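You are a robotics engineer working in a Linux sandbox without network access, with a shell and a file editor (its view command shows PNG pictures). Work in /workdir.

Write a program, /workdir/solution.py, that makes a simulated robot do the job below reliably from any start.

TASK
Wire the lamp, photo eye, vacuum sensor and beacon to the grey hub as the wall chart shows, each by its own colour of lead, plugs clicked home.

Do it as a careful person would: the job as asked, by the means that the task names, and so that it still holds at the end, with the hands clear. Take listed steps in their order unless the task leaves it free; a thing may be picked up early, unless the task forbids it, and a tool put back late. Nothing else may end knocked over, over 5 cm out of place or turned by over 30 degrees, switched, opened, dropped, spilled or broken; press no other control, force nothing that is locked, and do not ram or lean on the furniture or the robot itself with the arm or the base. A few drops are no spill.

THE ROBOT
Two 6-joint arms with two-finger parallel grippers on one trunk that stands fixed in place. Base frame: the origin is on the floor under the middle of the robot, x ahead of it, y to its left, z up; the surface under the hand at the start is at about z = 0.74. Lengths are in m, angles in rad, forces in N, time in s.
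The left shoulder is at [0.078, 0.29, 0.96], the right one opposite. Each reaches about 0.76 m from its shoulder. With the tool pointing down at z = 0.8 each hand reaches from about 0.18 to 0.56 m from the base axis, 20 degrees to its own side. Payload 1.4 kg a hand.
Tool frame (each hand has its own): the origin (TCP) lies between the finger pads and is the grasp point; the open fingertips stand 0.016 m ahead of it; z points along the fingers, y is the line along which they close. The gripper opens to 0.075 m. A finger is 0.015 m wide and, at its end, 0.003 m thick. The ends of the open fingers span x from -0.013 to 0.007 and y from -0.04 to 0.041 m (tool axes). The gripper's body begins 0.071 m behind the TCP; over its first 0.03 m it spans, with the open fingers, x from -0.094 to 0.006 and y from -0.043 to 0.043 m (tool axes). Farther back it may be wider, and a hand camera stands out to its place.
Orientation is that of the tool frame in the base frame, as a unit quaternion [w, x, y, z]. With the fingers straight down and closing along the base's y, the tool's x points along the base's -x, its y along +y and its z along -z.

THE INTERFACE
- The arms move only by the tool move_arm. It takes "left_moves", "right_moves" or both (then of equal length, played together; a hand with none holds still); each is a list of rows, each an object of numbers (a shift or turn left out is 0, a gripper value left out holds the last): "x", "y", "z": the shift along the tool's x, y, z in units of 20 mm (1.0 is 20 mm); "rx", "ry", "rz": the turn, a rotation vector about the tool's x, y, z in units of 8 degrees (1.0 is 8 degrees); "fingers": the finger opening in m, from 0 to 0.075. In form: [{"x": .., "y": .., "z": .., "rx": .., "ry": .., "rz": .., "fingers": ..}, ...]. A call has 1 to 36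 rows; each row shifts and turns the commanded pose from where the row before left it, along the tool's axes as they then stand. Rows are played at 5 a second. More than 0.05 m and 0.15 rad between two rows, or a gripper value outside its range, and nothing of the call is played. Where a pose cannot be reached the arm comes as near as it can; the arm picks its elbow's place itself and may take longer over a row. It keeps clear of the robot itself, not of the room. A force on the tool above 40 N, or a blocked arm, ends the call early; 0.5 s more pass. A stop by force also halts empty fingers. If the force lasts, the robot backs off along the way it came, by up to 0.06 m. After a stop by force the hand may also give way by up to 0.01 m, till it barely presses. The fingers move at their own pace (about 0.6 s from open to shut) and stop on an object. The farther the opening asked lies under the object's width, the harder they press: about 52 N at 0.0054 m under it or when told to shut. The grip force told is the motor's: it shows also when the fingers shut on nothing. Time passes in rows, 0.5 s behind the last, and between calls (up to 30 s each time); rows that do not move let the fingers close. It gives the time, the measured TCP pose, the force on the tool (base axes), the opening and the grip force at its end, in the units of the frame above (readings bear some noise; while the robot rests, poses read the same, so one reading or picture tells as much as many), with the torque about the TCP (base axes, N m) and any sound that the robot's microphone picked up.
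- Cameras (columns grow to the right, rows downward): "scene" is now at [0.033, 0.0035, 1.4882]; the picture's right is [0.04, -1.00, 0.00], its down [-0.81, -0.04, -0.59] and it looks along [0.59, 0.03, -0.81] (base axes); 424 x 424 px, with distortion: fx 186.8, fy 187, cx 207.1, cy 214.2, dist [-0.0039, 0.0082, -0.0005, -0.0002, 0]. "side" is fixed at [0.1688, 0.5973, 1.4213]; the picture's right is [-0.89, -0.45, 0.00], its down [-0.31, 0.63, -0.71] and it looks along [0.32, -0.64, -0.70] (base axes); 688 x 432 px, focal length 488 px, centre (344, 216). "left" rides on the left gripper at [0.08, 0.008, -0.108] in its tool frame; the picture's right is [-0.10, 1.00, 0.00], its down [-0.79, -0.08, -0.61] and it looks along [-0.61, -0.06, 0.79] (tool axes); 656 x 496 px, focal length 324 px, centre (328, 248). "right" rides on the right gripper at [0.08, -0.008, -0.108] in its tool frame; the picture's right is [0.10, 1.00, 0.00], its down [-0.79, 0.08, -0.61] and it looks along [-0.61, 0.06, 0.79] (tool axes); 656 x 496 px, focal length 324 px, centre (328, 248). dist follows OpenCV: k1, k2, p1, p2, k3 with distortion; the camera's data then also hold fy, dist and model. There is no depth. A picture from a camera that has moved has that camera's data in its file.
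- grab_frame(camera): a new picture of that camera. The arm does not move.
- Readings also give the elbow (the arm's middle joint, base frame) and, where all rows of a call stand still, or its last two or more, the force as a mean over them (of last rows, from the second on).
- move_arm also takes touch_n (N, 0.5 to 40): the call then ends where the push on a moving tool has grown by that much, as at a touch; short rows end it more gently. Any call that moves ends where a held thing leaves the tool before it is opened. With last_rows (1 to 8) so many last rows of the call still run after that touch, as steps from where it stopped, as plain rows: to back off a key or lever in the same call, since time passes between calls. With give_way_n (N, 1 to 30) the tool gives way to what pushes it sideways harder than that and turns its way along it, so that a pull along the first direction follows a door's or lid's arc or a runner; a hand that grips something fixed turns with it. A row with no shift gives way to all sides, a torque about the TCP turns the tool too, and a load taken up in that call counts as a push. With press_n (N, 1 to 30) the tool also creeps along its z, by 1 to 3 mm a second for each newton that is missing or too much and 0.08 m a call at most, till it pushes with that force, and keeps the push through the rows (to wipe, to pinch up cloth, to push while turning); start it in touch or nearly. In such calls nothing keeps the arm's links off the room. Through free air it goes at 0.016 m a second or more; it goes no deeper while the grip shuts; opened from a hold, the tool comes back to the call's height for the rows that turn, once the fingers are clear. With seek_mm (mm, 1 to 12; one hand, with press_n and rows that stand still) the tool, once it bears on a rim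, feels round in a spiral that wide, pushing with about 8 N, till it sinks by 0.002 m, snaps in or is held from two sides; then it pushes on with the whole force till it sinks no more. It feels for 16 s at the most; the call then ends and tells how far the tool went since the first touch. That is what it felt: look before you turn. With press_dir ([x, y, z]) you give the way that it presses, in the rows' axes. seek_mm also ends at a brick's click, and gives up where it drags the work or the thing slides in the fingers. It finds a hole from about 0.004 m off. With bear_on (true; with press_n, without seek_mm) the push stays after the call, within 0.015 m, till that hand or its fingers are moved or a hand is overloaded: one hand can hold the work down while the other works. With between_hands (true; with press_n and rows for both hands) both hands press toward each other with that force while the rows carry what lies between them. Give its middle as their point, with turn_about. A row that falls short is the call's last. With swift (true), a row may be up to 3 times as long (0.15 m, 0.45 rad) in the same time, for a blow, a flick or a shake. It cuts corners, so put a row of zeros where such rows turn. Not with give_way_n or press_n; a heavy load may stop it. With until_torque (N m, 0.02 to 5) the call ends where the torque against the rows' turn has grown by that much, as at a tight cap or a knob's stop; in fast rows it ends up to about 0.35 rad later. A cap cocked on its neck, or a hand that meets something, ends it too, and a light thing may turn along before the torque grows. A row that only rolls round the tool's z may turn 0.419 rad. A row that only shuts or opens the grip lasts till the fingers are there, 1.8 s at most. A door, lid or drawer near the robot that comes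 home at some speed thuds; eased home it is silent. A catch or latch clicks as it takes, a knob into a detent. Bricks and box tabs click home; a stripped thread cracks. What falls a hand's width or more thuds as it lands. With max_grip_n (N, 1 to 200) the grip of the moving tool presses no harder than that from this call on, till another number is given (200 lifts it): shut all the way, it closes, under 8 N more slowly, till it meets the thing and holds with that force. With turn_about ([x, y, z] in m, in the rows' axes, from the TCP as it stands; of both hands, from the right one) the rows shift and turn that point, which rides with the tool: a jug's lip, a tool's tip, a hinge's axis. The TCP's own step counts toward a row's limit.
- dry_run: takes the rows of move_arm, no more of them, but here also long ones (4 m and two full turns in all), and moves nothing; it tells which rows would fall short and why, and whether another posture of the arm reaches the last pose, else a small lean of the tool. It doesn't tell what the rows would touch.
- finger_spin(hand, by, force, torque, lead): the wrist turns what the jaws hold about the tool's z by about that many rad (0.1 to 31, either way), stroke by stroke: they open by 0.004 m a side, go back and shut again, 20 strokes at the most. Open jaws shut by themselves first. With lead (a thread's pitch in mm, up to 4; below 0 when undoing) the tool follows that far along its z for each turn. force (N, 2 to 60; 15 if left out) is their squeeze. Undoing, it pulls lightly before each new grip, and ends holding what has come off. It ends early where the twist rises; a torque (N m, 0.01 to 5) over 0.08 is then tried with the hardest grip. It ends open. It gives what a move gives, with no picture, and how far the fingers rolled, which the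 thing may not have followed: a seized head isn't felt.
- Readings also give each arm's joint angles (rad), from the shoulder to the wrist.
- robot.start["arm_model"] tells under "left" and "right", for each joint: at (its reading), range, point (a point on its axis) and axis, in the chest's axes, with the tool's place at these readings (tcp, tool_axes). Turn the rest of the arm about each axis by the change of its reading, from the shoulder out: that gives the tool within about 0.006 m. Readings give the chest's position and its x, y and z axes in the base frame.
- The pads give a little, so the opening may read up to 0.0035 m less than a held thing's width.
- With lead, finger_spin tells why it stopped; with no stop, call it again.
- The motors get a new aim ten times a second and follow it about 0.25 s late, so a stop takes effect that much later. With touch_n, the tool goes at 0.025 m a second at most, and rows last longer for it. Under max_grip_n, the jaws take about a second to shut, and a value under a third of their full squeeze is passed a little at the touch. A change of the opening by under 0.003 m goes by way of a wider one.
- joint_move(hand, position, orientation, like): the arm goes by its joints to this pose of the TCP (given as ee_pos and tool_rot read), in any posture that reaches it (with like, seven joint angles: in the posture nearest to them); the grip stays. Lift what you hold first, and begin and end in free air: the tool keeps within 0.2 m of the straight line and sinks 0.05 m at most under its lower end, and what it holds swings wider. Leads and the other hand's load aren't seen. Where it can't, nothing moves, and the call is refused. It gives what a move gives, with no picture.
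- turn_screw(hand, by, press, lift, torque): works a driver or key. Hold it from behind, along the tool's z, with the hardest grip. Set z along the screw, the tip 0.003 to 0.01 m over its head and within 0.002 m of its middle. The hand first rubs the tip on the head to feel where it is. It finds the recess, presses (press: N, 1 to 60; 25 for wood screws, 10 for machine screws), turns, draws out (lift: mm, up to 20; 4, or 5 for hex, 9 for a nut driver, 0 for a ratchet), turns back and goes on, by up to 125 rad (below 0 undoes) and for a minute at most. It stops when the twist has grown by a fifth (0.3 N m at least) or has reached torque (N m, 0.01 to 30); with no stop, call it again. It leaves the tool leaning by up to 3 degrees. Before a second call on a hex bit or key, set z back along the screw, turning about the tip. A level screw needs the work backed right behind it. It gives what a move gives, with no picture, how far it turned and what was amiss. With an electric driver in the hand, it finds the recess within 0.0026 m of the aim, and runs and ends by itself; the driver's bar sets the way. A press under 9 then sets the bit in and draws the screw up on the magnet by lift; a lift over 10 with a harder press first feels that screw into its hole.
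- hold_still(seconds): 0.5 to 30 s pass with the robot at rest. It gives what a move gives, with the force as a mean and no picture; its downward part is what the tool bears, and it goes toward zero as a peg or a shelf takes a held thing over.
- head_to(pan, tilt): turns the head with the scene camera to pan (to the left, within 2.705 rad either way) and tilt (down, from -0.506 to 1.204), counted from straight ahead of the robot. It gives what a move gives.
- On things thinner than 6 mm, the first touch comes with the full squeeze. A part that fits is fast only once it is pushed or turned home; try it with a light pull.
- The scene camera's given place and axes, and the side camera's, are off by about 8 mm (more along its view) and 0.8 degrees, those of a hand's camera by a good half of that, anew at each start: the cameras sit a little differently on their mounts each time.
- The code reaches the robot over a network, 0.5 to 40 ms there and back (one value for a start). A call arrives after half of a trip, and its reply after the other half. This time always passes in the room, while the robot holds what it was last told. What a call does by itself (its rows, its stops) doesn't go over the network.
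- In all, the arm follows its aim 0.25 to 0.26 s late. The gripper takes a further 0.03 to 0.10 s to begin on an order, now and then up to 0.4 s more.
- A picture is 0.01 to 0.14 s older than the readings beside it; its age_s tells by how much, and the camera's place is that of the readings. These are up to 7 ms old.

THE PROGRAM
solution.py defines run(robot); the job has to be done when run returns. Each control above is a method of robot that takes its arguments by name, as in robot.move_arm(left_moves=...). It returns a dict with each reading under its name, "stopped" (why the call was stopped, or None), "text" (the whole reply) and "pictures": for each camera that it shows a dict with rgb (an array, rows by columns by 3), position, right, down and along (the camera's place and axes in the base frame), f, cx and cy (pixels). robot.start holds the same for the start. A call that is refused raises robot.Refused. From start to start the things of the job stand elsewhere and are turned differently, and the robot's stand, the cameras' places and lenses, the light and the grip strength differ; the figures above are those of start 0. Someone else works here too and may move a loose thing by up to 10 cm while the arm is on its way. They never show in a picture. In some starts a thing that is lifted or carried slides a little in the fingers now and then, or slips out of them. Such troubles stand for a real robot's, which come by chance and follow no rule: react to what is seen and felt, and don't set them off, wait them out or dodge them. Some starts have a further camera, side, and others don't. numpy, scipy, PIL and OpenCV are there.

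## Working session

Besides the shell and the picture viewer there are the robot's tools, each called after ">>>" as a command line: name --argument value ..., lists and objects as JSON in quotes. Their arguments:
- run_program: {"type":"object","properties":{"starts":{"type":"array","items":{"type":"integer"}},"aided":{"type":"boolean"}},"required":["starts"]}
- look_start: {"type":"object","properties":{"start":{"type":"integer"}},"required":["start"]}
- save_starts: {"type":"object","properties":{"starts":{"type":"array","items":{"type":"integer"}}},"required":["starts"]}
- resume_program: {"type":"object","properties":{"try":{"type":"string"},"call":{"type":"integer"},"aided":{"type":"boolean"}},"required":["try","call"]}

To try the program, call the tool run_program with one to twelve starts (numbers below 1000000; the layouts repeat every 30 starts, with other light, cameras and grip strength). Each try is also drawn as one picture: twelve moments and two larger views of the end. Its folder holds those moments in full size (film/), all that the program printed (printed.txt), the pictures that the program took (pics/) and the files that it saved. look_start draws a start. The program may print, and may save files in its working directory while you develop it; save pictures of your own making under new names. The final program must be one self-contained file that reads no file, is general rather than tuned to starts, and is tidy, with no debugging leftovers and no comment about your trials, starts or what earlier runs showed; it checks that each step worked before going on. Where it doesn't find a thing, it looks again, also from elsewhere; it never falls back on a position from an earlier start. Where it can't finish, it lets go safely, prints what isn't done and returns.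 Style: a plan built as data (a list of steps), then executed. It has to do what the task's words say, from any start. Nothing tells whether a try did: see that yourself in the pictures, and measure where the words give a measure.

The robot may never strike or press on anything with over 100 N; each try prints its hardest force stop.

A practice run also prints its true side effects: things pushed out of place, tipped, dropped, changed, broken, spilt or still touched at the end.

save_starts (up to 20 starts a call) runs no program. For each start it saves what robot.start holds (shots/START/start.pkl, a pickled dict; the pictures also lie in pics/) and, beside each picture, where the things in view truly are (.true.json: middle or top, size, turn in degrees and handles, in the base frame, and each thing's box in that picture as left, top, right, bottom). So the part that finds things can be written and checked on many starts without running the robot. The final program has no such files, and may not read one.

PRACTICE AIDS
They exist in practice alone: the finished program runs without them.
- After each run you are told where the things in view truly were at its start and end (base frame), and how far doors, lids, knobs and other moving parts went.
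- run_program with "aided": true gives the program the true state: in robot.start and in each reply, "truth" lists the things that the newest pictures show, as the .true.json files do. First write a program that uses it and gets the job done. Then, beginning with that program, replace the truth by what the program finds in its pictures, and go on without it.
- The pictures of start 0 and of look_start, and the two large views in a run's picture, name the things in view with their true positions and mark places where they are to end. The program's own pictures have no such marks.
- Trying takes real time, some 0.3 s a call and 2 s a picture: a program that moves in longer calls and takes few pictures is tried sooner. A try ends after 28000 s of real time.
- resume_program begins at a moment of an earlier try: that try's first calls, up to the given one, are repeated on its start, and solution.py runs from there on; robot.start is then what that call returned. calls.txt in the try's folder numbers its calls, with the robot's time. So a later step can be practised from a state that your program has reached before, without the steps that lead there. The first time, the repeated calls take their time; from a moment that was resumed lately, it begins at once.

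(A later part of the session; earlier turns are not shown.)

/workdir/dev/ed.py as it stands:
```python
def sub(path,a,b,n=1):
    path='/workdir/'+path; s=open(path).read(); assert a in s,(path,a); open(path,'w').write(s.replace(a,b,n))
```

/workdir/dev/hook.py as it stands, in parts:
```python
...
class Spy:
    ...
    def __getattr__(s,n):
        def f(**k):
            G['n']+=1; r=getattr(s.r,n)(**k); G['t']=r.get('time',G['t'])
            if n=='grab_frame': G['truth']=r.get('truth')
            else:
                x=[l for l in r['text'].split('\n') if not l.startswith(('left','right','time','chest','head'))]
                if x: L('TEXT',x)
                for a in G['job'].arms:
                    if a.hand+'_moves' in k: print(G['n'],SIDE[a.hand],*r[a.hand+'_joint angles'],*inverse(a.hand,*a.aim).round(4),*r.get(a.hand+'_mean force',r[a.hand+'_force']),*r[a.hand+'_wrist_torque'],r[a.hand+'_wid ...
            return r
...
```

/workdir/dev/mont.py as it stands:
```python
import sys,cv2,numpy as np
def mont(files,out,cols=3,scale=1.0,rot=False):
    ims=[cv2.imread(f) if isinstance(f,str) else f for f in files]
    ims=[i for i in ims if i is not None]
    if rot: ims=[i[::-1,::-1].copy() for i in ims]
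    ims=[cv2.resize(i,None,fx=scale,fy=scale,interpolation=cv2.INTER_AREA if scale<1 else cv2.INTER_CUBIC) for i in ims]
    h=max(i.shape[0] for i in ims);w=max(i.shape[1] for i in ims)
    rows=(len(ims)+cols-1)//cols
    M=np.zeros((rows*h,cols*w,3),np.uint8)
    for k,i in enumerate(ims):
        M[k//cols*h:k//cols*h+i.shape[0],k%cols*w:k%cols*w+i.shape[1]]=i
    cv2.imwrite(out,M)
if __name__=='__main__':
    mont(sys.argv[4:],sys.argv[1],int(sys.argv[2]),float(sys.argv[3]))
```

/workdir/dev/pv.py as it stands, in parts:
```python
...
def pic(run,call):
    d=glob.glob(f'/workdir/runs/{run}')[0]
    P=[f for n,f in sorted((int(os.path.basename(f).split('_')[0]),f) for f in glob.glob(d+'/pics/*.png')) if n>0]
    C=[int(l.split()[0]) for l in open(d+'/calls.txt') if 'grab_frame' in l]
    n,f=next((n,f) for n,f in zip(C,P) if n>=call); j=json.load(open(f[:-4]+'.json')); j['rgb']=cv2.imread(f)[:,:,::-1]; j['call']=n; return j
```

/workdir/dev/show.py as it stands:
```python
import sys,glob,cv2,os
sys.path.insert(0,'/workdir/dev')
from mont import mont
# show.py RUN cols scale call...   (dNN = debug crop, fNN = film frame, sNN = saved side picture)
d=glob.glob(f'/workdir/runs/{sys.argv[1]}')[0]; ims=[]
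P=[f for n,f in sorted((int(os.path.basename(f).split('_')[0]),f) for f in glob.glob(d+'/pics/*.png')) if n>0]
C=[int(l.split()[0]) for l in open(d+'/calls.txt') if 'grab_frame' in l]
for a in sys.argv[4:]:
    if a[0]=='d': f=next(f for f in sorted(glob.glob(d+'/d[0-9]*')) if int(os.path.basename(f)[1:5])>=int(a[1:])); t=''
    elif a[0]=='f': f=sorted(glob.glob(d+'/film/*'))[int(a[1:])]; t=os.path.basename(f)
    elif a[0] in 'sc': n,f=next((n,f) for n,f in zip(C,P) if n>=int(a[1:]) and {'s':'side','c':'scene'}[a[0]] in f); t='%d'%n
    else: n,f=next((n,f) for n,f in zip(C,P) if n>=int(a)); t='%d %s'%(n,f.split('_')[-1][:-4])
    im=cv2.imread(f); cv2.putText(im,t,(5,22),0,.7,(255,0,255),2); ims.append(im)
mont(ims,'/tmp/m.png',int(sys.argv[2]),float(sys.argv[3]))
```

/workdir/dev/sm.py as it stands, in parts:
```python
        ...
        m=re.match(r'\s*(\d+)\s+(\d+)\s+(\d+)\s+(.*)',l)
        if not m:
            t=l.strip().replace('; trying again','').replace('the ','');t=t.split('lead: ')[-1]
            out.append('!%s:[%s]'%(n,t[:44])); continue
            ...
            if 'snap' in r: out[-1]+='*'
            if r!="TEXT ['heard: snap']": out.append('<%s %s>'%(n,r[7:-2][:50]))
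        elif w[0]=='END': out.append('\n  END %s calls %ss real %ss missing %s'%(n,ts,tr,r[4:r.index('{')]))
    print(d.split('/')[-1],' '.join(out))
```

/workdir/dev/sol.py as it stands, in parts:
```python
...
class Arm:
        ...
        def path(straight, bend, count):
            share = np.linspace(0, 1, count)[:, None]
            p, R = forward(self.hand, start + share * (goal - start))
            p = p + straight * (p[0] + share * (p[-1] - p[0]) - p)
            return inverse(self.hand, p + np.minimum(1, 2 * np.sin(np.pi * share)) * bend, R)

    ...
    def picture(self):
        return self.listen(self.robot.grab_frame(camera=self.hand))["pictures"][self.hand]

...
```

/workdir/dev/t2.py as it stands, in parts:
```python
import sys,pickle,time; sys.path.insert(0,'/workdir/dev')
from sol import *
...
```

```bash
cd /workdir && python3 - <<'EOF'
import sys; sys.path.insert(0,'/workdir/dev')
from ed import sub
sub('dev/sm.py',"""            if r!="TEXT ['heard: snap']": out.append('<%s %s>'%(n,r[7:-2][:50]))""","""            x=[t for t in eval(r[5:]) if t!='heard: snap' and not t.startswith('stops so far')]
            if x: out.append('<%s %s>'%(n,x[0][:50]))""")
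sub('dev/sm.py',"print(d.split('/')[-1],' '.join(out))","print(d.split('/')[-1],'\\n'.join(x[:520] for x in ' '.join(out).split('\\n')))")
sub('dev/sm.py',"        if not m:\n","        if not m and l.lstrip().startswith('['): continue\n        if not m:\n")
sub('dev/hook.py',"'chest','head'","'chest','head','stops so'")
EOF
python3 dev/sm.py 013_start1; cat > dev/lg.sh <<'EOF'
#!/bin/bash
awk -v a=$2 -v b=$3 '$1+0>=a && $1+0<=b {$2="";$3="";print}' /workdir/runs/$1/log.txt | grep -v "stops so far\|exert 0.0\|> search\|> let_go\|> recover" | cut -c1-${4:-130}
EOF
chmod +x dev/lg.sh; dev/lg.sh 013_start0 188 295
```

```text
013_start1 
  75 red: Pr125 H SlX2.* Pl-70/s-6.0 DOWN Pl-70/s3.0 DOWN Pr-90 H Sllam.* 
  206 yellow: Pl125 H SrX3... !285:[plug does not click home in X3] SrX3... !332:[plug does not click home in X3] SrX3... !376:[plug does not click home in X3] DOWN Pr-90 H SlX3.* Pl-120 H Sreye... !495:[plug does not click home in eye] Sreye... !543:[plug does not click home in eye] Sreye... !592:[plug does not click home in eye] DOWN Pl-105 H Sreye. !639:[right hand is held back] Sreye !643:[right hand is held back] Sreye !645:[right hand is held back] DOWN !647:[right hand is held back] DOWN !649:[right hand is 
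  773 green: P !775:[right hand is held back] P !780:[right hand is held back] Pl-120/s14.5 H !799:[right hand is held back] H !803:[right hand is held back] H !807:[right hand is held back] DOWN Pl-105 H !830:[right hand is held back] H !834:[right hand is held back] H !838:[right hand is held back] DOWN Pl-120/s14.5 H !860:[right hand is held back] H !868:[right hand is held back] H !875:[right hand is held back] DOWN Pl-90/s-6.0 DOWN Pr-90 !899:[right hand is held back] Pl-90/s14.5 H !914:[right hand is held bac
  1088 blue: Pl125 H !1112:[right hand is held back] H !1123:[right hand is held back] H !1134:[right hand is held back] DOWN Pl-105 H !1162:[right camera does not make out offered plug] H !1171:[right camera does not make out offered plug] H !1180:[right camera does not make out offered plug] DOWN Pl-120 H !1205:[right hand is held back] H !1209:[right hand is held back] H !1213:[right hand is held back] DOWN Pl-120 H !1232:[right hand is held back] H !1236:[right hand is held back] H !1240:[right hand is held bac
  1413 green: Pl90/s-6.0 DOWN Pl-120/s14.5 H !1445:[right hand is held back] H !1449:[right hand is held back] H !1453:[right hand is held back] DOWN P !1462:[right hand is held back] P !1467:[right hand is held back] Pl90/s-6.0 DOWN Pl125 <1498 stopped in row 1 (left hand): the force on the too> !1498:[stopped in row 1 (left hand): force on tool ] Pl125/s14.5 H !1521:[right hand is held back] H !1525:[right hand is held back] H !1529:[right hand is held back] DOWN Pl-120 H !1550:[right hand is held back] H !1554:[
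  1737 yellow: Pl-120 H !1751:[right hand is held back] H !1755:[right hand is held back] H !1759:[right hand is held back] DOWN Pl-120/s14.5 H !1778:[right hand is held back] H !1782:[right hand is held back] H !1786:[right hand is held back] DOWN Pl-120 H !1809:[right hand is held back] H !1813:[right hand is held back] H !1817:[right hand is held back] DOWN Pl-120/s14.5 H !1836:[right hand is held back] H !1840:[right hand is held back] H !1844:[right hand is held back] DOWN Pl-105 H !1863:[right hand is held ba
  2007 blue: Pl-105 H !2021:[right hand is held back] H !2025:[right hand is held back] H !2029:[right hand is held back] DOWN Pl-120 H !2048:[right hand is held back] H !2052:[right hand is held back] H !2056:[right hand is held back] DOWN P !2066:[right hand is held back] Pl125/s14.5 H !2086:[right hand is held back] H !2090:[right hand is held back] H !2094:[right hand is held back] DOWN Pl-120 H !2113:[right hand is held back] H !2117:[right hand is held back] H !2121:[right hand is held back] DOWN Pl-120 H !21
  2296 yellow: Pl-105 H Sreye.* 
  2339 blue: Pl-120 H SrX4.* Pr-90/s-6.0 DOWN Pl-120 H Srvac.* 
  2451 green: Pl-90 H Srbea.*. I 
  END 2520 calls 4269s real 11042s missing [] 
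188   > connect red X2 lamp
188   > pick red {'X2': 0, 'lamp': 0.8}
191   seen rgb [0.394 0.135 0.747] yaw -93 err [-5. 3. -0.] tilt 90/90
194   fit share 0.97 moved [-0.2 1. -0. ] err [-5. 4. -0.] tilt 91/90
194   grasp right cost 0.9 s 17.5 open 27 a 111 roll 0 [0.394 0.136 0.747]
197   fit share 0.29 moved [ 1.5 -0.1 -1.2] err [-4. 4. -1.] tilt 91/90
199   > pick red {'X2': 0, 'lamp': 0.8}
202   seen rrgbb [0.394 0.135 0.747] yaw -92 err [-5. 3. 0.] tilt 90/90 [0.434 0.133 0.747] yaw -91 err [-5. 3. -0.] tilt 90/90
205   fit share 1.00 moved [ 0.2 1. -0.2] err [-5. 4. -1.] tilt 90/90
205   grasp right cost 1.2 s 17.5 open 27 a 111 roll 0 [0.434 0.134 0.746]
208   fit share 0.92 moved [ 1.2 -0.3 -1. ] err [-3. 4. -2.] tilt 90/90
215   grip right w 12.8 F [-2.2 -2.5 1.6] at [0.435 0.111 0.757] z [ 0.02 0.36 -0.93]
217   fit share 0.38 moved [-0.6 -0.2 1.4] err [-2. 2. -0.] tilt 91/91
217   held right a 111.1 s 20.9 off 1.8 w 12.8
217   > pass_over right [ 0.753 0.941 0.775 0.888 1.071 -0.678] -0.002 0.262 [-0.966 0.089 -0.243]
219   fit share 0.44 moved [-0.6 -0.6 1.8] err [-2. 2. 0.] tilt 72/73
219   held right a 111.1 s 20.9 off 1.8 w 12.8
223   fit share 0.77 moved [-2.4 1.2 -1.6] err [-4. 3. -2.] tilt 73/73
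230   grip left w 13.4 F [0.8 2. 0.3] at [0.435 0.168 0.91 ] z [ 0.08 -0.85 -0.53]
233   > seat left X2 .
236   fit share 0.20 moved [-1.5 -1.9 -2. ] err [-7. 0. 12.] tilt 1/11
236   held left a 15.0 s -1.5 off 0.7 w 12.8
241   > seat left X2 .
244   fit share 0.72 moved [ 0.1 -1. 0.5] err [-8. -0. 8.] tilt 5/12 SLID
244   held left a 21.2 s -7.3 off -2.1 w 12.8
250   fit share 0.75 moved [ 0.3 0.2 -0.5] err [-9. -1. 7.] tilt 0/16
250   held left a 21.0 s -7.8 off -1.7 w 12.8
257   exert -11.0 F [-0.3 0.4 11.3] pin [ 0.1 3.2 12.3] tilt 1.1
258   exert -20.0 F [-1.7 0.6 19.9] pin [-0.6 4. 10.8] tilt 1.5
266   fit share 0.68 moved [-0.3 -0. 0.2] err [-9. -2. 8.] tilt 0/16
266   held left a 21.5 s -7.1 off -2.3 w 12.8
274   exert -11.0 F [-0.7 0.1 11.7] pin [ 2.3 1.5 12.4] tilt 1.3
275   exert -20.0 F [-2. 0.7 19.9] pin [ 1.7 2.2 11.2] tilt 1.2
282   fit share 0.64 moved [-0.3 -0. 0.2] err [-9. -1. 8.] tilt 1/16
282   held left a 21.4 s -7.1 off -2.3 w 12.8
290   exert -11.0 F [-0.7 0.2 11.8] pin [ 0.9 1.8 12.1] tilt 1.4
291   exert -20.0 F [-1.5 0.2 20.8] pin [ 0.3 2.7 10.9] tilt 1.3
294   > seat left X2 .
```

```bash
cd /workdir && python3 dev/show.py 013_start0 4 0.58 194 197 216 222 233 240 243 260
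```

```text
(no output)
```

View /tmp/m.png

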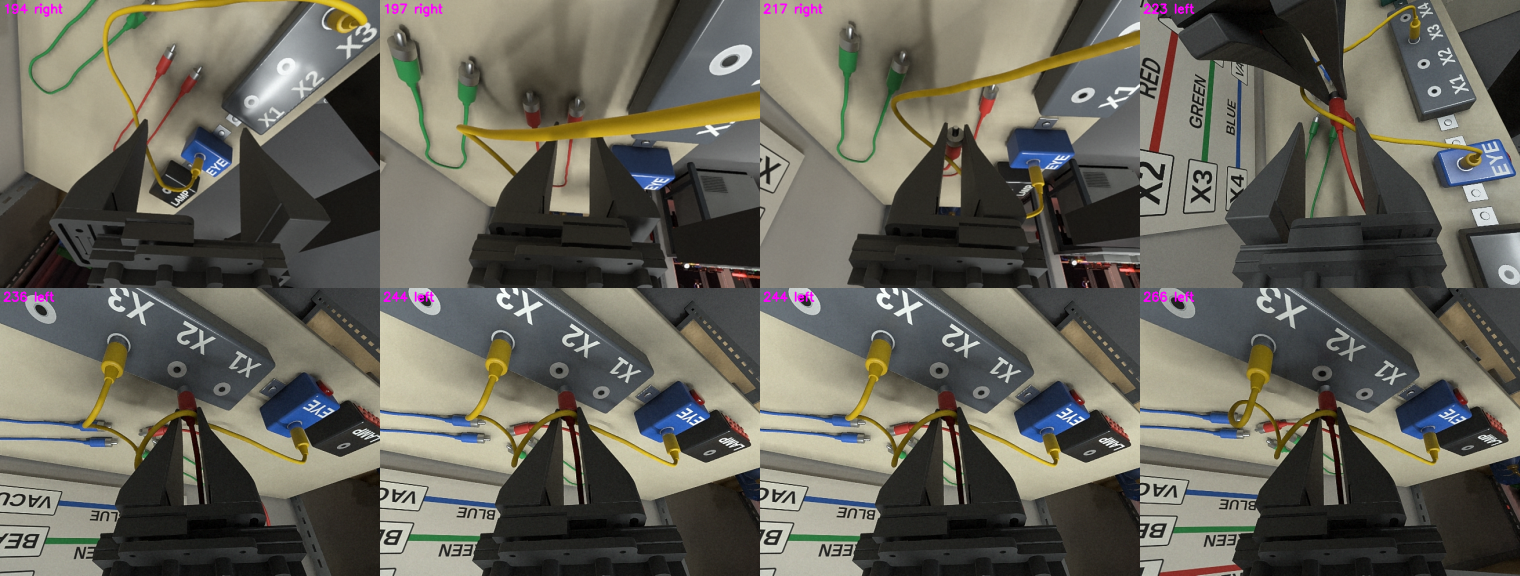

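```bash
cd /workdir && dev/lg.sh 013_start1 219 268 | grep -v "^[0-9]*   > " ; dev/lg.sh 013_start1 430 462 | grep -v "^[0-9]*   > "; dev/lg.sh 013_start1 610 640 | grep -v "^[0-9]*   > " | tail -8; python3 dev/show.py 013_start1 4 0.58 226 240 258 448 450 626 670 778
```

```text
222   grip left w 12.8 F [-1.5 2.6 3. ] at [ 0.318 -0.09 0.754] z [-0.1 -0.57 -0.82]
224   fit share 0.06 moved [ 0.2 -0. -0.8] err [-17. 2. 2.] tilt 90/105
224   held left a 124.5 s 26.3 off 1.2 w 12.8
226   fit share 0.00 moved [0. 0. 0.] err [-16. 2. -2.] tilt 104/117 SLID
226   held left a 124.5 s 26.3 off 1.2 w 12.8
230   fit share 0.49 moved [-5. 0.5 -8.9] err [-20. 2. -2.] tilt 80/117
237   grip right w 12.8 F [ 1.3 -0.1 -0. ] at [ 0.321 -0.09 0.909] z [-0.03 0.91 -0.42]
243   fit share 0.50 moved [-0.4 0.6 0.5] err [-21. 2. 2.] tilt 0/37
243   held right a -15.2 s -1.7 off 2.1 w 12.8
247   fit share 0.44 moved [-0.4 0.7 0.6] err [-22. 4. 2.] tilt 1/38
247   held right a -15.2 s -1.7 off 2.1 w 12.8
254   exert -11.0 F [-0.1 0. 8.9] pin [ 0.8 -0.7 3.2] tilt 0.2
255   exert -20.0 F [ 1. 0.2 17.3] pin [ 1.1 -1.5 2.1] tilt 0.2
256   exert -27.0 F [ 1.4 1. 24.1] pin [ 0.3 -1.9 1. ] tilt 0.4
260   fit share 0.50 moved [-0.3 0.6 0.6] err [-22. 4. 2.] tilt 1/38
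260   held right a -15.2 s -1.7 off 2.1 w 12.8
268   exert -11.0 F [-0.4 -0.4 8.6] pin [2.2 0.4 2.6] tilt 0.9
430   seen ygbb [0.267 0.065 0.746] yaw 78 err [-21. 2. -1.] tilt 90/90
430   grasp left cost 1.9 s 17.5 open 27 a -120 roll 0 [0.267 0.065 0.746]
433   fit share 1.00 moved [-0.6 -1.6 -0.9] err [-22. 0. -2.] tilt 91/90
436   grip left w 13.0 F [-0.9 2.6 5.4] at [0.267 0.085 0.755] z [-0.12 -0.51 -0.85]
438   fit share 0.97 moved [ 0.4 -1.8 0.2] err [-18. 2. -2.] tilt 92/93
438   held left a -121.8 s 21.8 off 0.0 w 13.0
440   fit share 1.00 moved [ 0.3 -1.8 0.7] err [-16. 2. -4.] tilt 80/81
440   held left a -121.6 s 21.8 off -0.0 w 13.0
444   fit share 0.86 moved [-3.9 2. 3.1] err [-19. 3. -1.] tilt 80/81
451   grip right w 13.0 F [0.1 0.4 0.1] at [0.319 0.075 0.932] z [ 0.17 0.77 -0.61]
457   fit share 1.00 moved [ 0.5 -0.2 1.3] err [-17. 3. -1.] tilt 1/1
457   held right a -26.3 s 0.5 off 0.1 w 13.0
460   fit share 0.89 moved [ 0.5 -0.2 2.5] err [-16. 3. -1.] tilt 11/2 SLID
460   held right a -37.8 s 0.1 off 2.1 w 13.0
619   grip right w 13.0 F [-1.4 -2.1 -0.1] at [0.321 0.154 0.932] z [ 0.44 0.57 -0.69]
625   fit share 0.75 moved [ 0.8 -0.4 0.6] err [-16. 1. -2.] tilt 1/2
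625   held right a -14.1 s -1.3 off 1.3 w 12.8
629   fit share 0.69 moved [ 0.7 -0.2 0.9] err [-18. 3. -1.] tilt 0/2
629   held right a -13.9 s -1.0 off 1.1 w 12.8
636   exert -11.0 F [ 0. -1.4 10.6] pin [2.9 0.8 4.9] tilt 0.5
637   exert -20.0 F [ 0.8 -1.9 19.5] pin [0.7 0.6 3.2] tilt 2.9
638   exert -27.0 F [ 0.5 -1.2 18.7] pin [0.7 0.6 3.2] tilt 2.9
```

View /tmp/m.png

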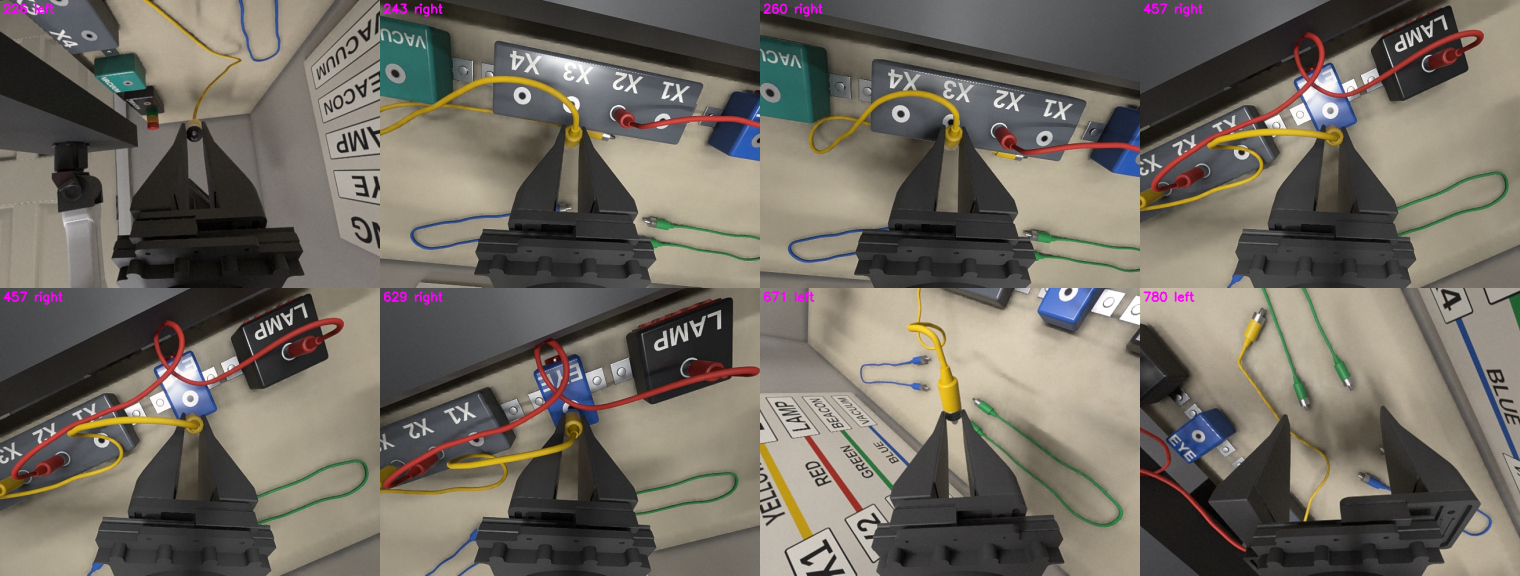

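```bash
cd /workdir && python3 - <<'EOF'
import sys,glob,os,cv2; sys.path.insert(0,'/workdir/dev')
from mont import mont
d='runs/013_start1'
P=[f for n,f in sorted((int(os.path.basename(f).split('_')[0]),f) for f in glob.glob(d+'/pics/*.png')) if n>0]
C=[int(l.split()[0]) for l in open(d+'/calls.txt') if 'grab_frame' in l]
R=[(n,f) for n,f in zip(C,P) if n>639 and 'right' in f]; print([n for n,f in R],len(P),len(C))
ims=[]
for n,f in [R[0],R[len(R)//3],R[-8],R[-1]]:
    im=cv2.imread(f); cv2.putText(im,str(n),(5,22),0,.7,(255,0,255),2); ims.append(cv2.resize(im,None,fx=.75,fy=.75))
for k in (6,11):
    f=sorted(glob.glob(d+'/film/*'))[k]; print(f); im=cv2.imread(f); h=im.shape[0]; ims.append(cv2.resize(im[h//4:h*3//4,h//5:h*9//10],(492,372),interpolation=cv2.INTER_CUBIC))
mont(ims,'/tmp/m.png',3,1)
EOF
```

```text
[868, 957, 1012, 1023, 1091, 1112, 1123, 1134, 1147, 1162, 1171, 1180, 1191, 1413, 2278, 2285, 2296, 2313, 2322, 2327, 2359, 2375, 2378, 2395, 2403, 2410, 2425, 2435, 2440, 2453, 2472, 2485, 2488, 2500, 2517, 2519] 487 487
runs/013_start1/film/06_1570s.png
runs/013_start1/film/11_4269s.png
```

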